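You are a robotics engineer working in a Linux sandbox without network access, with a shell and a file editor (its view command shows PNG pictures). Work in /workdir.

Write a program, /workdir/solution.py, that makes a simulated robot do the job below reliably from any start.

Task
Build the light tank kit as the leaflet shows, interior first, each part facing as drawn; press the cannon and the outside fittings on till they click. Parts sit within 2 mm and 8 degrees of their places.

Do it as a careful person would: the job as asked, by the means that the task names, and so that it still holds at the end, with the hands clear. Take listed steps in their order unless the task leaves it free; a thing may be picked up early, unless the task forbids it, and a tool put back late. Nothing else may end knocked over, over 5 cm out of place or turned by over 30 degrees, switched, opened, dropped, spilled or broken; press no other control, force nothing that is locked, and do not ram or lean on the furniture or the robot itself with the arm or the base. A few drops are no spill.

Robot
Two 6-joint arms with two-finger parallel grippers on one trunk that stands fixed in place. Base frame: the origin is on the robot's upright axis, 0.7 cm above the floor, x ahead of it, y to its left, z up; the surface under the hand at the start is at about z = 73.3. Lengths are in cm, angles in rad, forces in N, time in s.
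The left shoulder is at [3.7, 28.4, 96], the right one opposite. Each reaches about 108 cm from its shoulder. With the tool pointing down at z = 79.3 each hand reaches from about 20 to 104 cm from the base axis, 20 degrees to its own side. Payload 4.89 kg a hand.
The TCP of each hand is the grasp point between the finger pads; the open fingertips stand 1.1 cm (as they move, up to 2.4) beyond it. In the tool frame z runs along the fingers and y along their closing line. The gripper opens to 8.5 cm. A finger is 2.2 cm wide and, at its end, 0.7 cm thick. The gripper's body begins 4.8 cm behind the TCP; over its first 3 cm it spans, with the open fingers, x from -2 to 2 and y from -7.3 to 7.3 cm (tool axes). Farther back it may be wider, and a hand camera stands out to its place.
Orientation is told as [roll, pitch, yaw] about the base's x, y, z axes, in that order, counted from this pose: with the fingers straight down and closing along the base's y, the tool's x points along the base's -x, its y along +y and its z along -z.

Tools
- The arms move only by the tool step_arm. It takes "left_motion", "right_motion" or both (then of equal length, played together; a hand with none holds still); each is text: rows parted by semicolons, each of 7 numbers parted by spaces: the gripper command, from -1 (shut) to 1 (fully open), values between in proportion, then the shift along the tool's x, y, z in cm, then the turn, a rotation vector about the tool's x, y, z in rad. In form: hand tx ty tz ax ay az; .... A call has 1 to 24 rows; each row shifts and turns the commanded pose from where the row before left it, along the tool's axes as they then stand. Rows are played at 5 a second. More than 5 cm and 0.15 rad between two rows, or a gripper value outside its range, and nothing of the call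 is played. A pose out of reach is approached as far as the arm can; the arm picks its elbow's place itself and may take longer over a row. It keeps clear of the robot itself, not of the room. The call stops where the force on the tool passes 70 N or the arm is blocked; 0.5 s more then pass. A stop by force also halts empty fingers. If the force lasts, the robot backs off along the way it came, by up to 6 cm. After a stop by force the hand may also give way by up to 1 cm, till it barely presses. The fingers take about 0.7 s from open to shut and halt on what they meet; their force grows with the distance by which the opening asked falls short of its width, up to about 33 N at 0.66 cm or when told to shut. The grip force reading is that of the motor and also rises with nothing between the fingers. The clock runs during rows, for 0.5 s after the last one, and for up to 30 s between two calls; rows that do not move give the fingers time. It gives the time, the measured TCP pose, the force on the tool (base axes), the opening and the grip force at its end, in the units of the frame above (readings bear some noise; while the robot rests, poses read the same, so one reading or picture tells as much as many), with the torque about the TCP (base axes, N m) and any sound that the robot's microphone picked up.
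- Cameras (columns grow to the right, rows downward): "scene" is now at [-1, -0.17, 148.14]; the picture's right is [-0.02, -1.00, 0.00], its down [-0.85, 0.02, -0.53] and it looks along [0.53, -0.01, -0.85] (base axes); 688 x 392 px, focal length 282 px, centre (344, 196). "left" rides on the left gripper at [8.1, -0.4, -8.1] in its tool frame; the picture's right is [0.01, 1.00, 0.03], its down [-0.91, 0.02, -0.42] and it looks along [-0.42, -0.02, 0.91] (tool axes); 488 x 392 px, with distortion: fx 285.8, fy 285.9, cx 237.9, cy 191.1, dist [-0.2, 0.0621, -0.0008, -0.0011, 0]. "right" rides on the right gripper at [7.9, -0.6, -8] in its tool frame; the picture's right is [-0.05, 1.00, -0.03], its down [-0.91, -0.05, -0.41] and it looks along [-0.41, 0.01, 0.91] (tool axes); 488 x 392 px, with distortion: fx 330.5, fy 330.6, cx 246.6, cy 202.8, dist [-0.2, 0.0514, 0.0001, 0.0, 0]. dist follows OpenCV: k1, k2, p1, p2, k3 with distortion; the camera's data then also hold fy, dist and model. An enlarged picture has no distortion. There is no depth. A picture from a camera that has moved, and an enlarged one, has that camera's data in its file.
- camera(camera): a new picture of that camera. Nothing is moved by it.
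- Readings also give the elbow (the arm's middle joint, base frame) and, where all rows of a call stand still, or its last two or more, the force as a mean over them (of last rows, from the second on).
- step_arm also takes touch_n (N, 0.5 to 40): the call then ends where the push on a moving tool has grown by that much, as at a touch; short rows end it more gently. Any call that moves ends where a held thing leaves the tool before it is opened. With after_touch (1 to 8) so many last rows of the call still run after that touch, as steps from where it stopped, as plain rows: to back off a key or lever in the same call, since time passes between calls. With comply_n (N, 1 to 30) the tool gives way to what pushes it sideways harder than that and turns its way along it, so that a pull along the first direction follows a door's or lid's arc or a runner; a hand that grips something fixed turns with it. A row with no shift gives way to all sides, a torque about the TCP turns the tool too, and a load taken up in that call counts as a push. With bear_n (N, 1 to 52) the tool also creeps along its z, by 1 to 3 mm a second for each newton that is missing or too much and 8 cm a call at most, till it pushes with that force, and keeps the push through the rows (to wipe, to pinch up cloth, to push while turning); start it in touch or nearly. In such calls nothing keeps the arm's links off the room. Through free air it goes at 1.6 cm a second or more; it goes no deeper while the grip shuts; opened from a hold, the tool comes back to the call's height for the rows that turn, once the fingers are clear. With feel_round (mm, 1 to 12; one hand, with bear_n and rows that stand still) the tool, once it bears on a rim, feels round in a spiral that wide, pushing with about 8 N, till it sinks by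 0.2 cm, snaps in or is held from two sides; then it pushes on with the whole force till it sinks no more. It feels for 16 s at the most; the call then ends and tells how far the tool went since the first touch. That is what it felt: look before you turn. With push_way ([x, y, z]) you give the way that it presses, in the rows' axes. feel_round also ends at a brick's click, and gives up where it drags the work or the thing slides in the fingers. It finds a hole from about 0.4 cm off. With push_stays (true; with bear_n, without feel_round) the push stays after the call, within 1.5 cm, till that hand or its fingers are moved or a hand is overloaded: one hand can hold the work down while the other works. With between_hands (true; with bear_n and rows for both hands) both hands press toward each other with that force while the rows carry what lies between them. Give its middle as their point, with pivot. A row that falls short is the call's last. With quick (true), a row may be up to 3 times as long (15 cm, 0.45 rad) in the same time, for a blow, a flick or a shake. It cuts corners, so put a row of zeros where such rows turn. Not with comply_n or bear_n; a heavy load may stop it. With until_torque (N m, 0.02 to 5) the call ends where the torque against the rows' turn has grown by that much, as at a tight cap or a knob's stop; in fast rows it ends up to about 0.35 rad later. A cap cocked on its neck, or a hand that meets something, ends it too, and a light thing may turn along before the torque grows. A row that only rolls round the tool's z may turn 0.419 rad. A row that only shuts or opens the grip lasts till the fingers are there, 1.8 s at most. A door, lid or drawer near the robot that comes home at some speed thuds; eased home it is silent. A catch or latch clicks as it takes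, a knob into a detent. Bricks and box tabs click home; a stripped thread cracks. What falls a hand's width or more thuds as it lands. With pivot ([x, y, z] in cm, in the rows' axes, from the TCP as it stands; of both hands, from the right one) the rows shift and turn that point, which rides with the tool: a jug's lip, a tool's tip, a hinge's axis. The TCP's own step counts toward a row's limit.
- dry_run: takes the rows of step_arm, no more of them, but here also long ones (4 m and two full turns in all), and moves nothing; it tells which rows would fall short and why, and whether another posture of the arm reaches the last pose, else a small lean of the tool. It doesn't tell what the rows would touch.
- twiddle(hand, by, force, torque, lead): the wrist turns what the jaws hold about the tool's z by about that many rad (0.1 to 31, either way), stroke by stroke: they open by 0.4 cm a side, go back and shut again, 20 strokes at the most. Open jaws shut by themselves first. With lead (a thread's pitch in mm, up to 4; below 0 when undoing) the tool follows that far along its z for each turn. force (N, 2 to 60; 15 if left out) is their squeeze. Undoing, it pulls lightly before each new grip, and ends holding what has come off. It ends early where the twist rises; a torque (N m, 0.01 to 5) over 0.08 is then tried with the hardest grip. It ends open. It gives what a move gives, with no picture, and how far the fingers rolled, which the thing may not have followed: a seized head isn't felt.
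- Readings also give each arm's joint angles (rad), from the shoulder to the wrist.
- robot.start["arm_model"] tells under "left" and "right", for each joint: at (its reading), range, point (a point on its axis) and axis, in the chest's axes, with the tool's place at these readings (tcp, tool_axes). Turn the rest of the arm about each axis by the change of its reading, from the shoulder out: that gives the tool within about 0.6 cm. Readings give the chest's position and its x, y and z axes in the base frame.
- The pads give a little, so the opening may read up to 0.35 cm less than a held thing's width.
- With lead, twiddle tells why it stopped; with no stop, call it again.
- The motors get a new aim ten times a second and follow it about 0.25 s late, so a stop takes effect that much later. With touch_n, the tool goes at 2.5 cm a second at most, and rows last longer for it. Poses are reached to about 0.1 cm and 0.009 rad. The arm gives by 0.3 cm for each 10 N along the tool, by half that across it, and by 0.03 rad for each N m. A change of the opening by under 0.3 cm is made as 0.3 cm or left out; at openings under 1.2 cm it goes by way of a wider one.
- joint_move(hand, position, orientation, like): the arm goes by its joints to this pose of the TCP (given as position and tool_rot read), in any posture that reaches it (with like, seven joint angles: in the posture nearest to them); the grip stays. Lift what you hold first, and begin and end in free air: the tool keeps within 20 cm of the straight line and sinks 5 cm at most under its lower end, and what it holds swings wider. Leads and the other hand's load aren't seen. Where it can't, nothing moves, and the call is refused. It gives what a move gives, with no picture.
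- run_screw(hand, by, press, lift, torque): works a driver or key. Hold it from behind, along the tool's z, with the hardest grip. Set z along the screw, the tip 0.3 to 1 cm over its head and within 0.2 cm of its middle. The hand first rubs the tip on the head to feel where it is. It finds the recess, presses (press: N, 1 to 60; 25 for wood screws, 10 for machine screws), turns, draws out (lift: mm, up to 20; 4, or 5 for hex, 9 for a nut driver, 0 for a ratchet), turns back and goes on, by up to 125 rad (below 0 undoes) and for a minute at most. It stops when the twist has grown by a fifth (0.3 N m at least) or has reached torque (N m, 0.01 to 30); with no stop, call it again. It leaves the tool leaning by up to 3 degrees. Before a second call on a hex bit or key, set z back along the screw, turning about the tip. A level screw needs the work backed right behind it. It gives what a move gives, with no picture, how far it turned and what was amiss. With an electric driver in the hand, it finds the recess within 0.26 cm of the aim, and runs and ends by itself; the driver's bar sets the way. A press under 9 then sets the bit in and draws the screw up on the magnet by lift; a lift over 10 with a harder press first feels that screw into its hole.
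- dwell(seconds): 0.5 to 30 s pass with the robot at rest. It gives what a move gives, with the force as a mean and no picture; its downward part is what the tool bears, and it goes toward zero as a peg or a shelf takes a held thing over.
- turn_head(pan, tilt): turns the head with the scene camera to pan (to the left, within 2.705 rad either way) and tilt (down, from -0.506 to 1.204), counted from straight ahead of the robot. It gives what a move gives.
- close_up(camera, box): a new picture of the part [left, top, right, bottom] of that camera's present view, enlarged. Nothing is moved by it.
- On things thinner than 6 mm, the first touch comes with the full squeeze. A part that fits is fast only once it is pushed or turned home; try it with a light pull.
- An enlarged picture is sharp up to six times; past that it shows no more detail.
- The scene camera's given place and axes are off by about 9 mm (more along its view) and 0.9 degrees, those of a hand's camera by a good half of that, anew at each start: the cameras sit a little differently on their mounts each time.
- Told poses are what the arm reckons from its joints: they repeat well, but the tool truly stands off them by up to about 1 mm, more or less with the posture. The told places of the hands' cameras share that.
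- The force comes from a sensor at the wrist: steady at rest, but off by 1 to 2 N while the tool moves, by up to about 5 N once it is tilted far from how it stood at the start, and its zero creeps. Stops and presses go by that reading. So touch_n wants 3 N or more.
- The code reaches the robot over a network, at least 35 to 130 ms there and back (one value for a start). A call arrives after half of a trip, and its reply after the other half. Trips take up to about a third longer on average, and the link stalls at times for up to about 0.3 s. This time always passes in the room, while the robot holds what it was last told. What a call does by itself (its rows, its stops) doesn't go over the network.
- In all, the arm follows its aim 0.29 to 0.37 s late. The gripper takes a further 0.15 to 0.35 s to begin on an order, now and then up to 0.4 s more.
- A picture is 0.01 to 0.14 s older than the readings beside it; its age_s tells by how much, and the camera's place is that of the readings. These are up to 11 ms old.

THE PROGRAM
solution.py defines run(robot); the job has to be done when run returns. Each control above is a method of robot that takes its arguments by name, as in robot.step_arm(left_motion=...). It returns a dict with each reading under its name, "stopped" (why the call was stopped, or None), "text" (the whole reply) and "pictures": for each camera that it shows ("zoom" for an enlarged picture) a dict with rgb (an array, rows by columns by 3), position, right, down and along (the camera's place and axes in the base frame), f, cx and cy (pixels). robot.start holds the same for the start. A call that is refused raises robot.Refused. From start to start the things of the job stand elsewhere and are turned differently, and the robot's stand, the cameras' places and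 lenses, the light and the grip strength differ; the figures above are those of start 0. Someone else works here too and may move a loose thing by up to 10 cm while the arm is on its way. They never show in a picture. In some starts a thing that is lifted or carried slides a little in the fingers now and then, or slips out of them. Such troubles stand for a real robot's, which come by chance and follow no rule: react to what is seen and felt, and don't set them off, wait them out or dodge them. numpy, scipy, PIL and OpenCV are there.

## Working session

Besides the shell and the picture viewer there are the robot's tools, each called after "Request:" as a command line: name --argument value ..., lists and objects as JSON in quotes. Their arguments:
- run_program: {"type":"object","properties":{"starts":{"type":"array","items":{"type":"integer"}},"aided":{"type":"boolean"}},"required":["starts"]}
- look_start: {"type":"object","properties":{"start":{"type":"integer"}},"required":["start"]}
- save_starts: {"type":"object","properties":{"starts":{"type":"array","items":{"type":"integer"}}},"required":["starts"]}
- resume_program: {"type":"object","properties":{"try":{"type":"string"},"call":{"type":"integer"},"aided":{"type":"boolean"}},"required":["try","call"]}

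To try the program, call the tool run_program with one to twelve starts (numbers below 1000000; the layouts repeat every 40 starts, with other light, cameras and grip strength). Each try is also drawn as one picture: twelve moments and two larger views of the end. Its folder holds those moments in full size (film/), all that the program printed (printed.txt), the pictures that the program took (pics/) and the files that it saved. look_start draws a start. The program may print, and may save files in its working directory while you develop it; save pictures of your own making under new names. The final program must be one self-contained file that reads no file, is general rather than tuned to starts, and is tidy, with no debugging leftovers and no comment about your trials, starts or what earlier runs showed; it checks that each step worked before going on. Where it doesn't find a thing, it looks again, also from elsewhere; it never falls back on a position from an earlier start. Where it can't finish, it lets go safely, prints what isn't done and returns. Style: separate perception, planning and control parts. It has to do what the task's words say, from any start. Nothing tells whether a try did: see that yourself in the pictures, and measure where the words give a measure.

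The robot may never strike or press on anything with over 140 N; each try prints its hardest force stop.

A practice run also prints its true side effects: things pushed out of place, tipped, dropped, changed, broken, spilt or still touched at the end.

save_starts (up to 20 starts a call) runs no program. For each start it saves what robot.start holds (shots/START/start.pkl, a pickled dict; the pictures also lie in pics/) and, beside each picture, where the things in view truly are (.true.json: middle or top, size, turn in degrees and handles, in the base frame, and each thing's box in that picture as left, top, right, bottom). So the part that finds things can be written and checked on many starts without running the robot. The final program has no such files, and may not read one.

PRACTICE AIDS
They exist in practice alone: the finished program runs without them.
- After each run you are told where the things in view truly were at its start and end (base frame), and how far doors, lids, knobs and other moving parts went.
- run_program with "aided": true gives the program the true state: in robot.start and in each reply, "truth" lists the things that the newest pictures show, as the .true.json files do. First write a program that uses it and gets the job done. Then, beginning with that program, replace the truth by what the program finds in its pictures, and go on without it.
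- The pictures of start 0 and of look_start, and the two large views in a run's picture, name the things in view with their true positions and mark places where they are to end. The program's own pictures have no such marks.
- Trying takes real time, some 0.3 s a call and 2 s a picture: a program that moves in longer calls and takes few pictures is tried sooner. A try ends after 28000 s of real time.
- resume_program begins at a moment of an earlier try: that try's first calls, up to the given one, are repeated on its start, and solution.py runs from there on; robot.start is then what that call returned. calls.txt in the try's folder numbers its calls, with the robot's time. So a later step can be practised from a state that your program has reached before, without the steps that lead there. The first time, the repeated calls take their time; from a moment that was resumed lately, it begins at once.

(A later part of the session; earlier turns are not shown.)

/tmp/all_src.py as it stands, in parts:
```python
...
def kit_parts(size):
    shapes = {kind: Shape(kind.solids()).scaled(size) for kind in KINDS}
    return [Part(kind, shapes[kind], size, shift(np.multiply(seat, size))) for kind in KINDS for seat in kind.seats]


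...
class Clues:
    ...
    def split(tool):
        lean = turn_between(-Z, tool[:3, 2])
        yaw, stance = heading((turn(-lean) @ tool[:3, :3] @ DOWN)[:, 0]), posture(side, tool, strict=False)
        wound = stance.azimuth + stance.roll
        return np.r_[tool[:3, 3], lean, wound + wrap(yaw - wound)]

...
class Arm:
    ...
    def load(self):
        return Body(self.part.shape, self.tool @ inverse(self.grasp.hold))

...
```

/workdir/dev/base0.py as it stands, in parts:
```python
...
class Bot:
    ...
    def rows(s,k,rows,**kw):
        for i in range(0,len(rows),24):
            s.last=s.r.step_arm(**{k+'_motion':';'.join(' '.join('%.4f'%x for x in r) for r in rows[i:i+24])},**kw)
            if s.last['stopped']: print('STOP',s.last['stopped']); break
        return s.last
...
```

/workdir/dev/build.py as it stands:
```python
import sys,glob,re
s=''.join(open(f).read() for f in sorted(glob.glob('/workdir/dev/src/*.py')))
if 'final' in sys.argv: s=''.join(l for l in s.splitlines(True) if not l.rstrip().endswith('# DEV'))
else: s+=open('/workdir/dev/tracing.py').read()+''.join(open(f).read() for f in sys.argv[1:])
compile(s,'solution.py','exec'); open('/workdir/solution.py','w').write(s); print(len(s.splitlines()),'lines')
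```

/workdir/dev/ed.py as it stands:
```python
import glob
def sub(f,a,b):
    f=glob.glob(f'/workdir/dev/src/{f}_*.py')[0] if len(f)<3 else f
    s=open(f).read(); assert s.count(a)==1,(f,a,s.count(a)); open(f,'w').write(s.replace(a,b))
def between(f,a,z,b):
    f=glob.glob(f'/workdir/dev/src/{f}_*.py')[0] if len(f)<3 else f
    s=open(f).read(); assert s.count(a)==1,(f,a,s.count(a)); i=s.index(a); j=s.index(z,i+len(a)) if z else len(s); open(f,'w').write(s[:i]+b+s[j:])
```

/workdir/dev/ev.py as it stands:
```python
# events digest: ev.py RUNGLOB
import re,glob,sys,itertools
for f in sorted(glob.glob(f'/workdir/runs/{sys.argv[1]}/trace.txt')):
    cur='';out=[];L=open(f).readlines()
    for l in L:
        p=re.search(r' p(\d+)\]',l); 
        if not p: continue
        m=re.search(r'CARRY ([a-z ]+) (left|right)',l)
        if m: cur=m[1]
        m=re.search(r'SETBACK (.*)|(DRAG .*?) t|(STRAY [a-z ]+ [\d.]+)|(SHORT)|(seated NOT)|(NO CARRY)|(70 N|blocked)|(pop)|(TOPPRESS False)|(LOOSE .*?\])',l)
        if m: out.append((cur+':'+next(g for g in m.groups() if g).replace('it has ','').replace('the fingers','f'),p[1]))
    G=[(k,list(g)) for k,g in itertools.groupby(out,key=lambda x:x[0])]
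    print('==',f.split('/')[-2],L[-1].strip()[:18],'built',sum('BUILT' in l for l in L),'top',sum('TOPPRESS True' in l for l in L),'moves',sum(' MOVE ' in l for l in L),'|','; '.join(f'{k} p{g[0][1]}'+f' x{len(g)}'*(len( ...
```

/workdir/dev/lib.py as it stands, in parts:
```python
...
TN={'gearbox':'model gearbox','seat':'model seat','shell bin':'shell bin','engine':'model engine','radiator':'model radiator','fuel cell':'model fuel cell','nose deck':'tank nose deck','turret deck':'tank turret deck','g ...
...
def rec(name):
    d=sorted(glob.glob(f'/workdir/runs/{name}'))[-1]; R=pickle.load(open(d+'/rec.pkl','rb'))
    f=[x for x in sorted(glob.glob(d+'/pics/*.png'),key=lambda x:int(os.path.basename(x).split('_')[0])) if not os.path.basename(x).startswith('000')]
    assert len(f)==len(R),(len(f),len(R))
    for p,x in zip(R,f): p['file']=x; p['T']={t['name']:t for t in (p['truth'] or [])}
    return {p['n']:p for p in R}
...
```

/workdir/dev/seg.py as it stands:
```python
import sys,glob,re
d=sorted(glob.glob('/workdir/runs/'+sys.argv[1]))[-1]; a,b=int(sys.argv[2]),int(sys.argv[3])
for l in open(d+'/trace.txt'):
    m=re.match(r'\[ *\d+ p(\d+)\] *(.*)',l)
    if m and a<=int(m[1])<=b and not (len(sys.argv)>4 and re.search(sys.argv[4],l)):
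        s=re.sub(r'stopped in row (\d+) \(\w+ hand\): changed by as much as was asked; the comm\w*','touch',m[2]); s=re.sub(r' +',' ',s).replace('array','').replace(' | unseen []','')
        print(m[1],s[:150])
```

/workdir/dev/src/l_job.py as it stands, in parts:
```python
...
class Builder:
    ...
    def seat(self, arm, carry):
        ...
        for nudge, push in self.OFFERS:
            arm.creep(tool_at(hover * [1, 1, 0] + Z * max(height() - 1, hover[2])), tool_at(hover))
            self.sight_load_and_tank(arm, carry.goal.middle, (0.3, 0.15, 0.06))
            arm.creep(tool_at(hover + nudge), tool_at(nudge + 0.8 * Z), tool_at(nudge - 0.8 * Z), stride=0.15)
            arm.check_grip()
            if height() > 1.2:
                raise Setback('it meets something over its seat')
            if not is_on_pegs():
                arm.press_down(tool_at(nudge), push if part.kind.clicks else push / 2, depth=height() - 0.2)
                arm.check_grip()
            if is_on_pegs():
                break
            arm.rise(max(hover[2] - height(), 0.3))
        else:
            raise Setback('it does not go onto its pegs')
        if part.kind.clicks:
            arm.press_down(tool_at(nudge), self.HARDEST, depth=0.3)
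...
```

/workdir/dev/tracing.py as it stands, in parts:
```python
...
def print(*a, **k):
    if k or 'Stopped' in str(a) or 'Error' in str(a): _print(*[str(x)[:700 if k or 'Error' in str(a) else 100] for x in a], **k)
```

Request:
run_program --starts '[96,97,98,99,100,101,102,103]' --aided true

```text
start 96: the program ran to its end; ended at 1083 s after 509 calls; force stops 0; side effects: none; picture: runs/038_start96/film.png
truly, at the start (base frame, cm): tank lower hull middle [45.9, -0.7, 77.3], turned 21.0 degrees; model gearbox middle [51.5, 28.7, 76.4], turned 97.0 degrees; model seat middle [31.3, 29.0, 76.6], turned 7.0 degrees; shell bin middle [42.1, -42.0, 75.7], turned -58.0 degrees; model engine middle [35.5, -33.3, 76.5], turned -173.0 degrees; model radiator middle [53.2, 32.6, 76.5], turned 72.0 degrees; model fuel cell middle [59.5, -35.8, 76.4], turned 60.0 degrees; tank nose deck middle [53.8, -44.3, 75.1], turned 76.0 degrees; tank turret deck middle [46.3, -21.3, 75.9], turned -73.0 degrees; tank grille deck middle [40.8, 29.4, 75.6], turned -87.0 degrees; tank exhaust deck middle [42.3, 19.2, 76.0], turned -94.0 degrees; tank turret middle [34.9, -22.6, 76.4], turned 68.0 degrees; model cannon middle [33.3, 21.4, 75.6], turned 78.0 degrees; tank cupola middle [52.8, 14.4, 75.5], turned 110.0 degrees; model searchlight middle [36.5, -40.9, 74.9], turned -87.0 degrees; round tank hatch middle [29.3, 40.2, 74.5], turned 48.0 degrees
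truly, at the end (base frame, cm): tank lower hull middle [45.9, -0.6, 77.3], turned 21.0 degrees; model gearbox middle [54.1, 2.5, 78.1], turned -159.0 degrees; model radiator middle [38.6, -3.5, 78.2], turned 21.0 degrees; tank nose deck middle [53.8, 2.4, 80.5], turned 21.0 degrees; tank turret deck middle [48.0, 0.1, 80.5], turned 21.0 degrees; tank grille deck middle [42.5, -2.0, 80.2], turned 21.0 degrees; tank exhaust deck middle [37.3, -4.0, 80.6], turned 21.0 degrees; tank turret middle [49.0, 0.6, 82.9], turned 22.0 degrees; model cannon middle [55.5, 3.2, 82.7], turned 22.0 degrees; tank cupola middle [46.6, 0.6, 84.8], turned 112.0 degrees; model searchlight middle [49.9, -1.0, 85.1], turned 22.0 degrees; round tank hatch middle [53.1, 5.4, 81.8], turned 69.0 degrees; model locker middle [45.8, 5.8, 80.1], turned -159.0 degrees; model fuel drum middle [40.0, -9.4, 80.6], turned -159.0 degrees; model locker middle [50.2, -5.5, 80.1], turned -159.0 degrees; model fuel drum middle [35.7, 1.9, 80.6], turned -159.0 degrees

start 97: the program ran to its end; ended at 1570 s after 679 calls; force stops 0; side effects: none; picture: runs/038_start97/film.png
truly, at the start (base frame, cm): tank lower hull middle [50.1, -10.6, 78.1], turned -112.0 degrees; model gearbox middle [59.0, 18.5, 77.4], turned -95.0 degrees; model seat middle [37.6, 23.3, 77.5], turned -29.0 degrees; shell bin middle [58.1, -30.8, 77.5], turned -180.0 degrees; model engine middle [44.1, -51.5, 76.6], turned -60.0 degrees; model radiator middle [59.3, 24.2, 77.4], turned 178.0 degrees; model fuel cell middle [33.9, -42.1, 77.4], turned 113.0 degrees; tank nose deck middle [47.3, -42.1, 76.9], turned 48.0 degrees; tank turret deck middle [49.5, -31.8, 76.9], turned 100.0 degrees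; tank grille deck middle [51.3, 20.6, 76.6], turned 87.0 degrees; tank exhaust deck middle [50.8, 11.7, 76.9], turned 102.0 degrees; tank turret middle [38.4, -30.1, 77.3], turned 66.0 degrees; model cannon middle [41.7, 9.9, 76.6], turned -108.0 degrees; tank cupola middle [53.5, 5.3, 76.5], turned -20.0 degrees; model searchlight middle [53.3, -50.6, 75.5], turned -111.0 degrees; round tank hatch middle [66.2, 30.3, 75.5], turned 86.0 degrees
truly, at the end (base frame, cm): tank lower hull middle [49.9, -10.6, 78.1], turned -112.0 degrees; model gearbox middle [46.8, -18.2, 78.9], turned -112.0 degrees; model seat middle [48.0, -15.3, 79.1], turned -112.0 degrees; model radiator middle [52.7, -3.7, 79.0], turned 67.0 degrees; tank nose deck middle [47.0, -17.8, 81.2], turned -112.0 degrees; tank turret deck middle [49.2, -12.5, 81.2], turned -112.0 degrees; tank grille deck middle [51.2, -7.4, 80.9], turned -112.0 degrees; tank exhaust deck middle [53.2, -2.6, 81.2], turned -112.0 degrees; tank turret middle [48.8, -13.5, 83.4], turned -112.0 degrees; model cannon middle [46.3, -19.6, 83.2], turned -112.0 degrees; tank cupola middle [50.4, -11.9, 85.2], turned -22.0 degrees; model searchlight middle [47.2, -13.0, 85.4], turned -111.0 degrees; round tank hatch middle [49.4, -19.4, 82.4], turned 26.0 degrees; model locker middle [54.4, -14.6, 80.8], turned 68.0 degrees; model fuel drum middle [47.7, -1.0, 81.2], turned 68.0 degrees; model locker middle [43.9, -10.4, 80.8], turned -112.0 degrees

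start 98: the program ran to its end; ended at 1111 s after 521 calls; force stops 0; side effects: none; picture: runs/038_start98/film.png
truly, at the start (base frame, cm): tank lower hull middle [51.2, -0.2, 77.6], turned -93.0 degrees; model gearbox middle [59.4, 28.1, 76.9], turned 129.0 degrees; model seat middle [67.2, 23.2, 76.1], turned 3.0 degrees; shell bin middle [58.3, -31.8, 76.9], turned -21.0 degrees; model engine middle [59.1, -23.7, 76.9], turned 43.0 degrees; model radiator middle [39.6, -10.2, 76.9], turned -66.0 degrees; model fuel cell middle [59.6, 33.6, 76.9], turned 19.0 degrees; tank nose deck middle [42.9, -41.8, 76.1], turned 175.0 degrees; tank turret deck middle [49.3, -23.1, 76.4], turned 168.0 degrees; tank grille deck middle [50.8, 32.0, 76.1], turned 94.0 degrees; tank exhaust deck middle [50.9, 21.9, 76.5], turned -91.0 degrees; tank turret middle [35.9, -25.2, 76.8], turned 146.0 degrees; model cannon middle [42.2, 23.3, 76.1], turned 83.0 degrees; tank cupola middle [36.7, 21.6, 76.0], turned -120.0 degrees; model searchlight middle [32.0, -41.8, 75.4], turned -7.0 degrees; round tank hatch middle [61.3, 15.7, 75.9], turned -31.0 degrees
truly, at the end (base frame, cm): tank lower hull middle [51.2, -0.1, 77.6], turned -93.0 degrees; model gearbox middle [50.8, -7.9, 78.3], turned 87.0 degrees; model seat middle [51.0, -5.0, 78.5], turned -93.0 degrees; model fuel cell middle [51.7, 8.8, 78.3], turned -94.0 degrees; tank nose deck middle [50.8, -7.6, 80.5], turned -93.0 degrees; tank turret deck middle [51.1, -2.1, 80.5], turned -93.0 degrees; tank grille deck middle [51.4, 3.1, 80.2], turned -93.0 degrees; tank exhaust deck middle [51.7, 8.1, 80.6], turned -93.0 degrees; tank turret middle [51.1, -3.1, 82.6], turned -93.0 degrees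; model cannon middle [50.7, -9.3, 82.5], turned -94.0 degrees; tank cupola middle [52.1, -1.1, 84.3], turned -94.0 degrees; model searchlight middle [49.5, -3.2, 84.6], turned -95.0 degrees; round tank hatch middle [53.5, -8.2, 81.7], turned -63.0 degrees; model locker middle [56.5, -2.4, 80.1], turned 87.0 degrees; model fuel drum middle [57.0, 7.3, 80.5], turned 87.0 degrees; model locker middle [45.7, -1.8, 80.1], turned -93.0 degrees

start 99: the program ran to its end; ended at 1247 s after 575 calls; force stops 0; side effects: none; picture: runs/038_start99/film.png
truly, at the start (base frame, cm): tank lower hull middle [63.0, 1.1, 77.5], turned -82.0 degrees; model gearbox middle [73.5, 26.5, 76.7], turned -27.0 degrees; model seat middle [52.8, 3.0, 76.8], turned 93.0 degrees; shell bin middle [72.0, -26.9, 76.8], turned 163.0 degrees; model engine middle [62.2, -47.9, 75.9], turned -90.0 degrees; model radiator middle [70.4, 32.4, 76.7], turned -48.0 degrees; model fuel cell middle [46.2, 7.8, 76.7], turned 58.0 degrees; tank nose deck middle [60.1, -32.8, 76.2], turned -8.0 degrees; tank turret deck middle [61.0, 30.3, 76.2], turned -82.0 degrees; tank grille deck middle [62.3, 21.5, 75.9], turned 103.0 degrees; tank exhaust deck middle [50.9, -25.0, 76.3], turned 5.0 degrees; tank turret middle [64.0, -23.0, 76.6], turned -20.0 degrees; model cannon middle [54.0, 22.2, 75.9], turned -85.0 degrees; tank cupola middle [49.9, 34.4, 75.8], turned 41.0 degrees; model searchlight middle [47.5, 29.5, 75.7], turned 73.0 degrees; round tank hatch middle [72.6, -35.4, 75.6], turned -90.0 degrees
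truly, at the end (base frame, cm): tank lower hull middle [63.0, 1.1, 77.5], turned -82.0 degrees; model gearbox middle [64.1, -7.2, 78.3], turned -82.0 degrees; model radiator middle [61.9, 8.7, 78.3], turned -83.0 degrees; model fuel cell middle [61.7, 10.7, 78.3], turned -82.0 degrees; tank nose deck middle [64.0, -6.8, 80.6], turned -82.0 degrees; tank turret deck middle [63.2, -0.9, 80.6], turned -82.0 degrees; tank grille deck middle [62.5, 4.6, 80.3], turned -82.0 degrees; tank exhaust deck middle [61.8, 9.9, 80.7], turned -83.0 degrees; tank turret middle [63.3, -2.0, 82.8], turned -82.0 degrees; model cannon middle [64.2, -8.7, 82.7], turned -82.0 degrees; tank cupola middle [63.9, 0.3, 84.7], turned 53.0 degrees; model searchlight middle [61.7, -2.4, 85.0], turned -82.0 degrees; round tank hatch middle [66.9, -6.9, 81.9], turned -83.0 degrees; model locker middle [69.0, -0.2, 80.2], turned -82.0 degrees; model fuel drum middle [67.6, 10.1, 80.7], turned 98.0 degrees; model locker middle [57.5, -1.7, 80.2], turned 98.0 degrees

start 100: the program ran to its end; ended at 1109 s after 526 calls; force stops 0; side effects: none; picture: runs/038_start100/film.png
truly, at the start (base frame, cm): tank lower hull middle [44.4, -4.5, 76.6], turned -98.0 degrees; model gearbox middle [54.4, 21.1, 75.9], turned 86.0 degrees; model seat middle [24.7, -8.3, 75.1], turned -3.0 degrees; shell bin middle [45.3, -49.0, 75.5], turned 58.0 degrees; model engine middle [52.8, -31.7, 75.9], turned -177.0 degrees; model radiator middle [56.2, 29.3, 75.9], turned 1.0 degrees; model fuel cell middle [35.0, -9.3, 75.9], turned 169.0 degrees; tank nose deck middle [30.7, -52.4, 74.5], turned -89.0 degrees; tank turret deck middle [42.2, -30.2, 75.4], turned 34.0 degrees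; tank grille deck middle [46.9, 16.2, 75.1], turned 90.0 degrees; tank exhaust deck middle [46.7, 23.6, 75.5], turned 84.0 degrees; tank turret middle [28.4, -29.1, 75.8], turned -64.0 degrees; model cannon middle [37.2, 15.4, 75.1], turned 64.0 degrees; tank cupola middle [60.3, 30.5, 75.0], turned 11.0 degrees; model searchlight middle [53.3, -52.9, 74.4], turned -152.0 degrees; round tank hatch middle [28.6, 1.6, 74.9], turned -173.0 degrees
truly, at the end (base frame, cm): tank lower hull middle [44.5, -4.5, 76.6], turned -98.0 degrees; model gearbox middle [43.3, -12.5, 77.4], turned 82.0 degrees; model radiator middle [45.5, 2.8, 77.5], turned -99.0 degrees; tank nose deck middle [43.4, -12.2, 79.6], turned -98.0 degrees; tank turret deck middle [44.1, -6.5, 79.6], turned -98.0 degrees; tank grille deck middle [45.0, -1.1, 79.3], turned -98.0 degrees; tank exhaust deck middle [45.7, 3.9, 79.7], turned -98.0 degrees; tank turret middle [44.0, -7.5, 81.8], turned -97.0 degrees; model cannon middle [43.2, -14.0, 81.7], turned -97.0 degrees; tank cupola middle [45.1, -5.6, 83.6], turned -8.0 degrees; model searchlight middle [42.4, -7.5, 83.8], turned -97.0 degrees; round tank hatch middle [46.1, -13.0, 80.8], turned 140.0 degrees; model locker middle [38.6, -5.7, 79.3], turned -98.0 degrees; model fuel drum middle [51.1, 2.6, 79.7], turned 82.0 degrees; model locker middle [49.7, -7.3, 79.3], turned -97.0 degrees; model fuel drum middle [40.1, 4.2, 79.7], turned 82.0 degrees

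start 101: the program ran to its end; ended at 1156 s after 531 calls; force stops 0; side effects: none; picture: runs/038_start101/film.png
truly, at the start (base frame, cm): tank lower hull middle [71.5, 8.2, 77.0], turned -82.0 degrees; model gearbox middle [74.4, 35.7, 76.2], turned 160.0 degrees; model seat middle [56.6, 14.0, 76.3], turned -93.0 degrees; shell bin middle [80.3, -39.1, 75.4], turned 28.0 degrees; model engine middle [64.7, -36.0, 75.4], turned 50.0 degrees; model radiator middle [59.2, 5.2, 76.2], turned 37.0 degrees; model fuel cell middle [83.4, -9.4, 76.2], turned 74.0 degrees; tank nose deck middle [89.0, -40.2, 74.8], turned -179.0 degrees; tank turret deck middle [87.9, -25.1, 75.7], turned 148.0 degrees; tank grille deck middle [65.7, 34.9, 75.4], turned 101.0 degrees; tank exhaust deck middle [67.4, 28.2, 75.8], turned 96.0 degrees; tank turret middle [60.5, -18.3, 76.1], turned -33.0 degrees; model cannon middle [57.6, 27.6, 75.4], turned -89.0 degrees; tank cupola middle [53.1, 28.3, 75.3], turned 141.0 degrees; model searchlight middle [57.8, -8.1, 75.2], turned 93.0 degrees; round tank hatch middle [58.6, 34.7, 75.2], turned 167.0 degrees
truly, at the end (base frame, cm): tank lower hull middle [71.5, 8.2, 77.0], turned -81.0 degrees; model gearbox middle [72.7, 0.1, 77.7], turned 99.0 degrees; model seat middle [72.2, 3.2, 77.9], turned -82.0 degrees; model radiator middle [70.3, 15.4, 77.8], turned -81.0 degrees; tank nose deck middle [72.6, 0.4, 80.0], turned -81.0 degrees; tank turret deck middle [71.8, 6.1, 80.0], turned -82.0 degrees; tank grille deck middle [70.9, 11.5, 79.7], turned -82.0 degrees; tank exhaust deck middle [70.2, 16.7, 80.0], turned -81.0 degrees; tank turret middle [71.9, 5.1, 82.2], turned -82.0 degrees;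 model cannon middle [72.9, -1.3, 82.0], turned -81.0 degrees; tank cupola middle [72.5, 7.3, 84.0], turned 143.0 degrees; model searchlight middle [70.3, 4.7, 84.2], turned -82.0 degrees; round tank hatch middle [75.4, 0.4, 81.2], turned 127.0 degrees; model locker middle [77.3, 7.0, 79.6], turned 98.0 degrees; model fuel drum middle [64.7, 15.3, 80.0], turned -82.0 degrees; model locker middle [66.2, 5.3, 79.6], turned 99.0 degrees

start 102: the program ran to its end; ended at 1214 s after 539 calls; force stops 0; side effects: none; picture: runs/038_start102/film.png
truly, at the start (base frame, cm): tank lower hull middle [46.2, -8.6, 76.6], turned -83.0 degrees; model gearbox middle [58.0, 18.9, 75.9], turned -93.0 degrees; model seat middle [41.7, 10.1, 76.0], turned 99.0 degrees; shell bin middle [33.2, -29.1, 76.0], turned -83.0 degrees; model engine middle [49.9, -29.6, 75.9], turned -105.0 degrees; model radiator middle [51.1, -21.7, 75.9], turned 112.0 degrees; model fuel cell middle [55.6, 24.8, 75.9], turned -89.0 degrees; tank nose deck middle [43.8, -37.3, 75.4], turned 17.0 degrees; tank turret deck middle [44.9, 22.9, 75.4], turned 73.0 degrees; tank grille deck middle [46.7, 14.6, 75.1], turned 85.0 degrees; tank exhaust deck middle [42.2, -27.7, 75.5], turned -93.0 degrees; tank turret middle [40.5, -51.6, 75.0], turned 116.0 degrees; model cannon middle [38.5, 14.3, 75.1], turned -113.0 degrees; tank cupola middle [32.4, 26.2, 75.0], turned 167.0 degrees; model searchlight middle [28.2, -39.0, 74.9], turned 114.0 degrees; round tank hatch middle [61.4, 7.8, 74.1], turned -32.0 degrees
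truly, at the end (base frame, cm): tank lower hull middle [45.9, -8.7, 76.6], turned -85.0 degrees; model gearbox middle [46.6, -16.4, 77.4], turned -85.0 degrees; model fuel cell middle [45.2, 0.1, 77.4], turned -85.0 degrees; tank nose deck middle [46.6, -16.1, 79.5], turned -85.0 degrees; tank turret deck middle [46.1, -10.6, 79.5], turned -85.0 degrees; tank grille deck middle [45.7, -5.5, 79.2], turned -85.0 degrees; tank exhaust deck middle [45.2, -0.6, 79.5], turned -85.0 degrees; tank turret middle [46.3, -11.6, 81.6], turned -85.0 degrees; model cannon middle [46.8, -17.8, 81.4], turned -86.0 degrees; tank cupola middle [46.9, -9.5, 83.3], turned 140.0 degrees; model searchlight middle [44.7, -11.9, 83.5], turned -85.0 degrees; round tank hatch middle [49.3, -16.3, 80.6], turned -24.0 degrees; model locker middle [51.5, -10.2, 79.1], turned 95.0 degrees; model fuel drum middle [50.6, -0.6, 79.5], turned 95.0 degrees; model locker middle [40.8, -11.1, 79.1], turned -84.0 degrees; model fuel drum middle [39.9, -1.6, 79.5], turned 95.0 degrees

start 103: the program ran to its end; ended at 1175 s after 553 calls; force stops 0; side effects: none; picture: runs/038_start103/film.png
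truly, at the start (base frame, cm): tank lower hull middle [51.1, -5.0, 76.6], turned -86.0 degrees; model gearbox middle [58.0, 23.9, 75.8], turned -119.0 degrees; model seat middle [32.8, -1.1, 76.0], turned -145.0 degrees; shell bin middle [57.8, -48.7, 75.1], turned -58.0 degrees; model engine middle [57.8, -32.0, 75.9], turned 100.0 degrees; model radiator middle [58.4, 29.8, 75.9], turned -135.0 degrees; model fuel cell middle [33.6, -14.1, 75.8], turned -120.0 degrees; tank nose deck middle [47.9, -49.5, 74.5], turned 167.0 degrees; tank turret deck middle [49.1, -24.6, 75.4], turned 166.0 degrees; tank grille deck middle [50.2, 27.6, 75.1], turned -84.0 degrees; tank exhaust deck middle [32.7, -40.9, 75.4], turned 47.0 degrees; tank turret middle [50.2, 19.3, 75.8], turned 172.0 degrees; model cannon middle [40.9, 18.8, 75.1], turned 83.0 degrees; tank cupola middle [35.3, 8.0, 75.0], turned 86.0 degrees; model searchlight middle [50.8, 10.5, 74.9], turned 177.0 degrees; round tank hatch middle [53.1, -36.0, 74.8], turned -89.0 degrees
truly, at the end (base frame, cm): tank lower hull middle [51.1, -5.0, 76.6], turned -86.0 degrees; model gearbox middle [51.6, -13.1, 77.4], turned 94.0 degrees; model radiator middle [50.5, 2.2, 77.4], turned 94.0 degrees; tank nose deck middle [51.6, -12.6, 79.6], turned -86.0 degrees; tank turret deck middle [51.2, -7.1, 79.6], turned -86.0 degrees; tank grille deck middle [50.8, -1.7, 79.3], turned -86.0 degrees; tank exhaust deck middle [50.5, 3.4, 79.6], turned -86.0 degrees; tank turret middle [51.3, -8.1, 81.7], turned -86.0 degrees; model cannon middle [51.8, -14.5, 81.6], turned -85.0 degrees; tank cupola middle [52.0, -5.9, 83.5], turned 49.0 degrees; model searchlight middle [49.7, -8.4, 83.7], turned -86.0 degrees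; round tank hatch middle [54.4, -12.9, 80.8], turned -61.0 degrees; model locker middle [56.7, -6.7, 79.2], turned -86.0 degrees; model fuel drum middle [56.0, 3.2, 79.6], turned -87.0 degrees; model locker middle [45.7, -7.4, 79.2], turned -86.0 degrees; model fuel drum middle [45.0, 2.5, 79.6], turned 94.0 degrees
```

```bash
cd /workdir/dev; python ev.py '038*' | cut -c1-420; python chk.py '038*'
```

```text
== 038_start100 [1296 p169] END built 19 top 0 moves 4 | 
== 038_start101 [1263 p175] END built 19 top 0 moves 4 | gearbox:moved p31; hatch:seated NOT p144
== 038_start102 [1326 p171] END built 19 top 0 moves 5 | 
== 038_start103 [1324 p189] END built 19 top 0 moves 4 | turret:f did not get hold of it p96
== 038_start96 [1229 p170] END built 19 top 0 moves 4 | hatch:seated NOT p129
== 038_start97 [1728 p223] END built 19 top 1 moves 7 | turret deck:slipped from f p78; turret deck:STRAY turret deck 0.74 p92; grille deck:slipped from f p118; hatch:seated NOT p187
== 038_start98 [1270 p181] END built 19 top 0 moves 2 | grille deck:slipped from f p91
== 038_start99 [1345 p193] END built 19 top 1 moves 5 | cannon:moved p105
038_start100 15 
038_start101 15 
038_start102 15 
038_start103 17 
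038_start96 15 
038_start97 16 
038_start98 16 
038_start99 15 
```

```bash
cd /workdir/dev && cat > mv.py <<'E'
# things that moved between two pictures without being held
from lib import *
for g in sys.argv[1:]:
  for d in sorted(glob.glob('/workdir/runs/'+g)):
    R=[p for p in pickle.load(open(d+'/rec.pkl','rb')) if p['state'] and p['state']['parts'] and p['truth']]
    parts=kit_parts(1); last={}; out=[]; held={}
    for p in R:
        nxt=next((q.kind.name for q,(_,bi) in zip(parts,p['state']['parts']) if not bi),'-')
        for t in p['truth']:
            k=t['name']
            if 'locker' in k or 'drum' in k: continue
            if k in last:
                q,n,was=last[k]; dd=np.linalg.norm(np.array(t['centre'])-q['centre']); dy=abs((t['yaw']-q['yaw']+180)%360-180)
                if (dd>.22 or dy>(1.5 if 'hull' in k else 3)) and TN.get(was)!=k and TN.get(nxt)!=k and dd<12: out.append('%s %.1f/%d p%d-%d(%s)'%(k.split()[-1] if 'deck' not in k else k[5:11],dd,dy,n,p['n'],nxt[:8]))
            last[k]=t,p['n'],nxt
    print(os.path.basename(d),'; '.join(out)[:400])
E
python mv.py '038*' '035*'
```

```text
038_start100 
038_start101 
038_start102 hull 0.2/1 p103-104(cannon); gearbox 0.4/1 p103-104(cannon); seat 0.3/1 p103-104(cannon); bin 0.2/1 p103-104(cannon); engine 0.2/2 p103-104(cannon); nose d 0.3/1 p103-104(cannon); turret 0.3/1 p103-104(cannon); turret 0.3/1 p103-104(cannon)
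038_start103 
038_start96 
038_start97 cannon 0.8/9 p118-119(grille d); cannon 0.3/1 p135-136(grille d); hull 0.2/0 p198-199(crate); gearbox 0.2/0 p198-199(crate); bin 0.2/0 p198-199(crate); cannon 0.2/0 p198-199(crate); searchlight 0.2/0 p198-199(crate)
038_start98 
038_start99 
035_start88 turret 0.5/0 p115-116(searchli); cannon 0.4/0 p115-116(searchli); turret 0.5/0 p116-117(searchli); cannon 0.5/0 p116-117(searchli)
035_start89 
035_start90 
035_start91 turret 0.5/1 p141-142(searchli); cannon 0.5/2 p141-142(searchli); turret 0.5/0 p142-143(searchli); cannon 0.5/1 p142-143(searchli)
035_start92 
035_start93 
035_start94 
035_start95 
```

```bash
cd /workdir/dev && python seg.py 035_start88 114 117 ' load '; python seg.py 038_start102 101 104 ' load '; python - <<'E'
import pickle
for r,ns in (('035_start88',(114,115,116,117)),('035_start91',(141,142,143))):
    R=pickle.load(open(f'/workdir/runs/{r}/rec.pkl','rb'))
    for n in ns: print(n,R[n-1]['where'][-4],[(t['name'][-6:],t['centre'],t['tilt']) for t in R[n-1]['truth'] if t['name'] in('tank turret','model searchlight','tank turret deck')])
E
```

```text
114 tank 0.84 [-0.08 -0.02 0.09] [-0. 0.1 0.1]deg
115 tank 0.84 [ 0.02 0. -0.02] [-0. 0.1 0. ]deg
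115 right touch [ 65.78 -28.26 87.11] [-0.4, 1.3, 0.7] 1.45
115 right push [ 65.79 -28.26 87.11] [-1.9, 1.0, 7.5] 1.45
115 right push [ 65.8 -28.26 87.11] [-2.8, 1.0, 11.6] 1.45
115 right push [ 65.79 -28.25 87.1 ] [-1.8, 0.5, 17.9] 1.45
115 right push [ 65.79 -28.25 87.08] [-2.5, 0.4, 19.9] 1.45
115 right push [ 65.82 -28.25 87.09] [-1.7, 1.2, 9.4] 1.45
115 right bear3 [ 65.83 -28.25 87.09] [-0.2, 1.2, 3.2] 1.45
116 tank 0.79 [-0. -0. 0.02] [ 0. 0. -0.]deg
116 right touch [ 65.78 -28.21 87.09] [-0.3, 1.4, 1.1] 1.45
116 right push [ 65.79 -28.21 87.08] [-1.7, 1.2, 7.3] 1.45
116 right push [ 65.78 -28.2 87.08] [-1.3, 0.5, 13.4] 1.45
116 right push [ 65.78 -28.2 87.07] [-2.7, 0.2, 19.9] 1.45
116 right push [ 65.78 -28.19 87.04] [-4.6, 0.2, 26.2] 1.45
116 right push snap [ 65.74 -28.2 86.58] [-1.2, -0.6, 21.2] 1.45
116 right push [ 65.78 -28.21 86.59] [-2.1, 1.0, 10.6] 1.45
116 right bear3 [ 65.77 -28.21 86.59] [0.1, 1.1, 2.4] 1.45
116 right push [ 65.77 -28.21 86.59] [0.0, 1.3, 2.5] 1.45
116 right bear3 [ 65.77 -28.21 86.59] [0.0, 1.2, 2.6] 1.45
116 let go at [-0.08 0.02 0.07] [0.3 0. 0. ]deg 1.45 [3.05]
117 seated 0.80 [-0.03 -0. 0. ] [0. 0. 0.5]deg* | 0.83 [-0.03 0.01 -0.02] [0.4 0.3 0.9]deg
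117 BUILT searchlight rss283/283
101 pre 0.71 [-0.03 -0. 0.01] [ 0. 0.1 -0.2]deg
101 held 2.41 [ 0.05 0. -0.02] [0. 0. 0.]deg
102 tank 0.58 [0.03 0.01 0.05] [-0. -0. -0.]deg
103 tank 0.58 [-0.01 -0.02 -0.01] [-0. -0. 0.]deg
103 right touch snap [ 46.77 -14.59 83.44] [0.7, -1.1, 1.1] 2.41
103 right push [ 46.78 -14.59 83.45] [0.6, -1.1, 0.8] 2.41
103 right bear3 [ 46.78 -14.59 83.44] [0.5, -1.5, 3.1] 2.41
103 let go at [ 0.02 -0.01 0.07] [-0.1 -0. -0.1]deg 2.41 [4.01]
104 seated 0.62 [-0.02 0. 0.01] [ 0. 0.1 -0.4]deg* | 0.65 [-0. 0.04 0.08] [ 1.6 0.3 -0.5]deg
104 BUILT cannon rss282/282
114 sight_load_and_tank [('t deck', [67.4, -26.7, 80.3], 0), ('turret', [67.5, -27.9, 82.6], 0), ('hlight', [65.8, -28.1, 86.9], 0)]
115 sight_load_and_tank [('t deck', [67.4, -26.7, 80.3], 0), ('turret', [67.5, -27.9, 82.6], 0), ('hlight', [65.7, -28.2, 85.9], 1)]
116 sight_load_and_tank [('t deck', [67.4, -26.7, 80.3], 0), ('turret', [67.4, -27.9, 83.1], 1), ('hlight', [65.8, -28.2, 85.8], 0)]
117 seat [('t deck', [67.4, -26.7, 80.3], 0), ('turret', [67.5, -27.7, 82.6], 0), ('hlight', [65.7, -28.0, 84.8], 0)]
141 sight_load_and_tank [('t deck', [58.5, 3.6, 80.1], 0), ('turret', [58.8, 4.6, 82.4], 0), ('hlight', [60.5, 4.2, 85.6], 1)]
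142 sight_load_and_tank [('t deck', [58.5, 3.6, 80.1], 0), ('turret', [58.9, 4.5, 82.9], 2), ('hlight', [60.6, 4.1, 85.6], 0)]
143 seat [('t deck', [58.5, 3.6, 80.1], 0), ('turret', [58.8, 4.6, 82.4], 0), ('hlight', [60.5, 4.2, 84.6], 0)]
```

```bash
cd /workdir/dev && cat > offs3.py <<'E'
import glob,re,sys,numpy as np,collections
D=collections.defaultdict(list)
for g in sys.argv[1:]:
  for f in sorted(glob.glob(f'/workdir/runs/{g}/trace.txt')):
    part=None
    for l in open(f):
        m=re.search(r'CARRY (.*?) (left|right).*(SEAT|MOVE)',l)
        if m: part=m[1] if m[3]=='SEAT' else None; rows=[]; loads=0
        if not part: continue
        m=re.search(r'(left|right) (push|bear3| stopped).*\[ *([-\d.]+) +([-\d.]+) +([-\d.]+) *\] \[(.*?)\]',l)
        if m: rows.append((float(m[5]),eval(m[6])[2],'snap' in l))
        loads+=' load ' in l
        if 'let go at' in l and rows:
            r=np.array(rows)
            if r[0,0]-r[-1,0]>.25:
                k=np.argmax(r[:,0]<r[0,0]-.22); D[part].append('%d%s%s'%(r[:k+1,1].max(),"'"*(loads-2),''if r[:,2].any() else 'n'))
            part=None
for k,v in D.items(): print(k,' '.join(v))
E
python offs3.py '02[4-8]*' '03*'; grep -n "OFFERS" -B2 -A1 src/l_job.py | head -12
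```

```text
searchlight 12 15 38' 16 6 4 10 5 24' 10 54''''' 26' 18n 6 18' 19' 7
crate 4 0 29n 28n 1 8n 5 12 0 0n 23n 24n 19'n 0 2 2 6 19'n
hatch 54'''''n 16n
drum 0 3n 6 7 0 0n 5 19 1 13 -1 0 0 17 5
gearbox 0n
fuel cell 0n 0n
radiator 6n 0n
cupola 40n 38n 19n 28n 29n 19n 17 21n
nose deck 0n
seat 10'n 5n 3n
turret deck 0n
grille deck 1n
exhaust deck 27'''''n 27'''''n 6n 0n
engine 0n 0n
cannon 23n
9-    HARDEST = 54    # the hardest press, in N
10-    # The tries to get a part onto its pegs: how far aside it is held, and the push in N.
11:    OFFERS = ((0 * X, 18), (0 * X, HARDEST), (0.16 * X, 18), (-0.16 * X, 18), (0.16 * Y, 18), (-0.16 * Y, 18))
12-
--
352-        self.travel(arm, tool_at(Z * (world.tank.shape.high[2] - seat[2, 3] + 1.5)))
353-        self.sight_load_and_tank(arm, carry.goal.middle, (0.8, 0.4, 0.2, 0.08))
354:        for nudge, push in self.OFFERS:
355-            arm.creep(tool_at(hover * [1, 1, 0] + Z * max(height() - 1, hover[2])), tool_at(hover))
```

```bash
cd /workdir/dev && cat > e22.py <<'E'
from ed import *
sub('l','''    # The tries to get a part onto its pegs: how far aside it is held, and the push in N.
    OFFERS = ((0 * X, 18), (0 * X, HARDEST), (0.16 * X, 18), (-0.16 * X, 18), (0.16 * Y, 18), (-0.16 * Y, 18))''',
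'''    # The tries to get a part onto its pegs: how far aside it is held, and the push in N if it has to click.
    OFFERS = ((0 * X, 30), (0 * X, HARDEST), (0.16 * X, 30), (-0.16 * X, 30), (0.16 * Y, 30), (-0.16 * Y, 30))''')
sub('l','push if part.kind.clicks else push / 2','push if part.kind.clicks else push / 3')
E
python e22.py; python build.py; python lint.py
```

```text
2748 lines
undefined set() blank3 0 2666
```

Request:
run_program --starts '[104,105,106,110,85,86,87,108]' --aided true

```text
start 104: the simulator could not run this start; take another

start 105: the simulator could not run this start; take another

start 106: the simulator could not run this start; take another

start 110: the simulator could not run this start; take another

start 85: the simulator could not run this start; take another

start 86: the simulator could not run this start; take another

start 87: the simulator could not run this start; take another

start 108: the simulator could not run this start; take another
```

```bash
cd /workdir/dev; python ev.py '039*' | cut -c1-420; python chk.py '039*' | awk 'NF>2'; python mv.py '039*' | awk 'NF>1' | cut -c1-250
```

```text
Traceback (most recent call last):
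  File "/workdir/dev/ev.py", line 13, in <module>
    print('==',f.split('/')[-2],L[-1].strip()[:18],'built',sum('BUILT' in l for l in L),'top',sum('TOPPRESS True' in l for l in L),'moves',sum(' MOVE ' in l for l in L),'|','; '.join(f'{k} p{g[0][1]}'+f' x{len(g)}'*(len(g)>1) for k,g in G)[:900])
                                ~^^^^
IndexError: list index out of range
Traceback (most recent call last):
  File "/workdir/dev/mv.py", line 5, in <module>
    R=[p for p in pickle.load(open(d+'/rec.pkl','rb')) if p['state'] and p['state']['parts'] and p['truth']]
                              ~~~~^^^^^^^^^^^^^^^^^^^
FileNotFoundError: [Errno 2] No such file or directory: '/workdir/runs/039_start104/rec.pkl'
```

```bash
cd /workdir; free -m; ps aux --sort=-rss | head -6 | cut -c1-160; for d in runs/039*; do echo $d $(ls $d | tr '\n' ' ') $(ls $d/pics 2>/dev/null | wc -l) $(wc -c < $d/trace.txt); done; cat runs/039_start104/printed.txt 2>/dev/null | head -5; df -h /workdir /tmp | tail -2
```

```text
               total        used        free      shared  buff/cache   available
Mem:            3984         415        3394          13         441        3569
Swap:              0           0           0
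USER       PID %CPU %MEM    VSZ   RSS TTY      STAT START   TIME COMMAND
root         1  0.3  0.3  68676 15488 ?        S<Ll Jan04   5:23 /process_api --firecracker-init --addr 0.0.0.0:2024 --max-ws-buffer-size 32768 --block-local-co
agent      450  0.0  0.1   6308  5264 ?        Ss   Jan04   0:01 bash /dev/fd/3
agent    14037  0.0  0.1   7112  4228 ?        R    21:58   0:00 ps aux --sort=-rss
agent    14033  0.0  0.0   6308  3520 ?        S    21:58   0:00 bash /dev/fd/3
runs/039_start104 pics printed.txt solution.py trace.txt 24 0
runs/039_start105 pics printed.txt solution.py trace.txt 42 300
runs/039_start106 pics printed.txt solution.py trace.txt 30 0
runs/039_start108 pics printed.txt solution.py trace.txt 20 0
runs/039_start110 pics printed.txt solution.py trace.txt 42 303
runs/039_start85 pics printed.txt solution.py trace.txt 26 0
runs/039_start86 pics printed.txt solution.py trace.txt 42 297
runs/039_start87 pics printed.txt solution.py trace.txt 42 300
/dev/vda        252G  7.1G   75G   9% /
/dev/vda        252G  7.1G   75G   9% /
```

```bash
cd /workdir; rm -rf runs/039*; sleep 60
```

```text
(no output)
```

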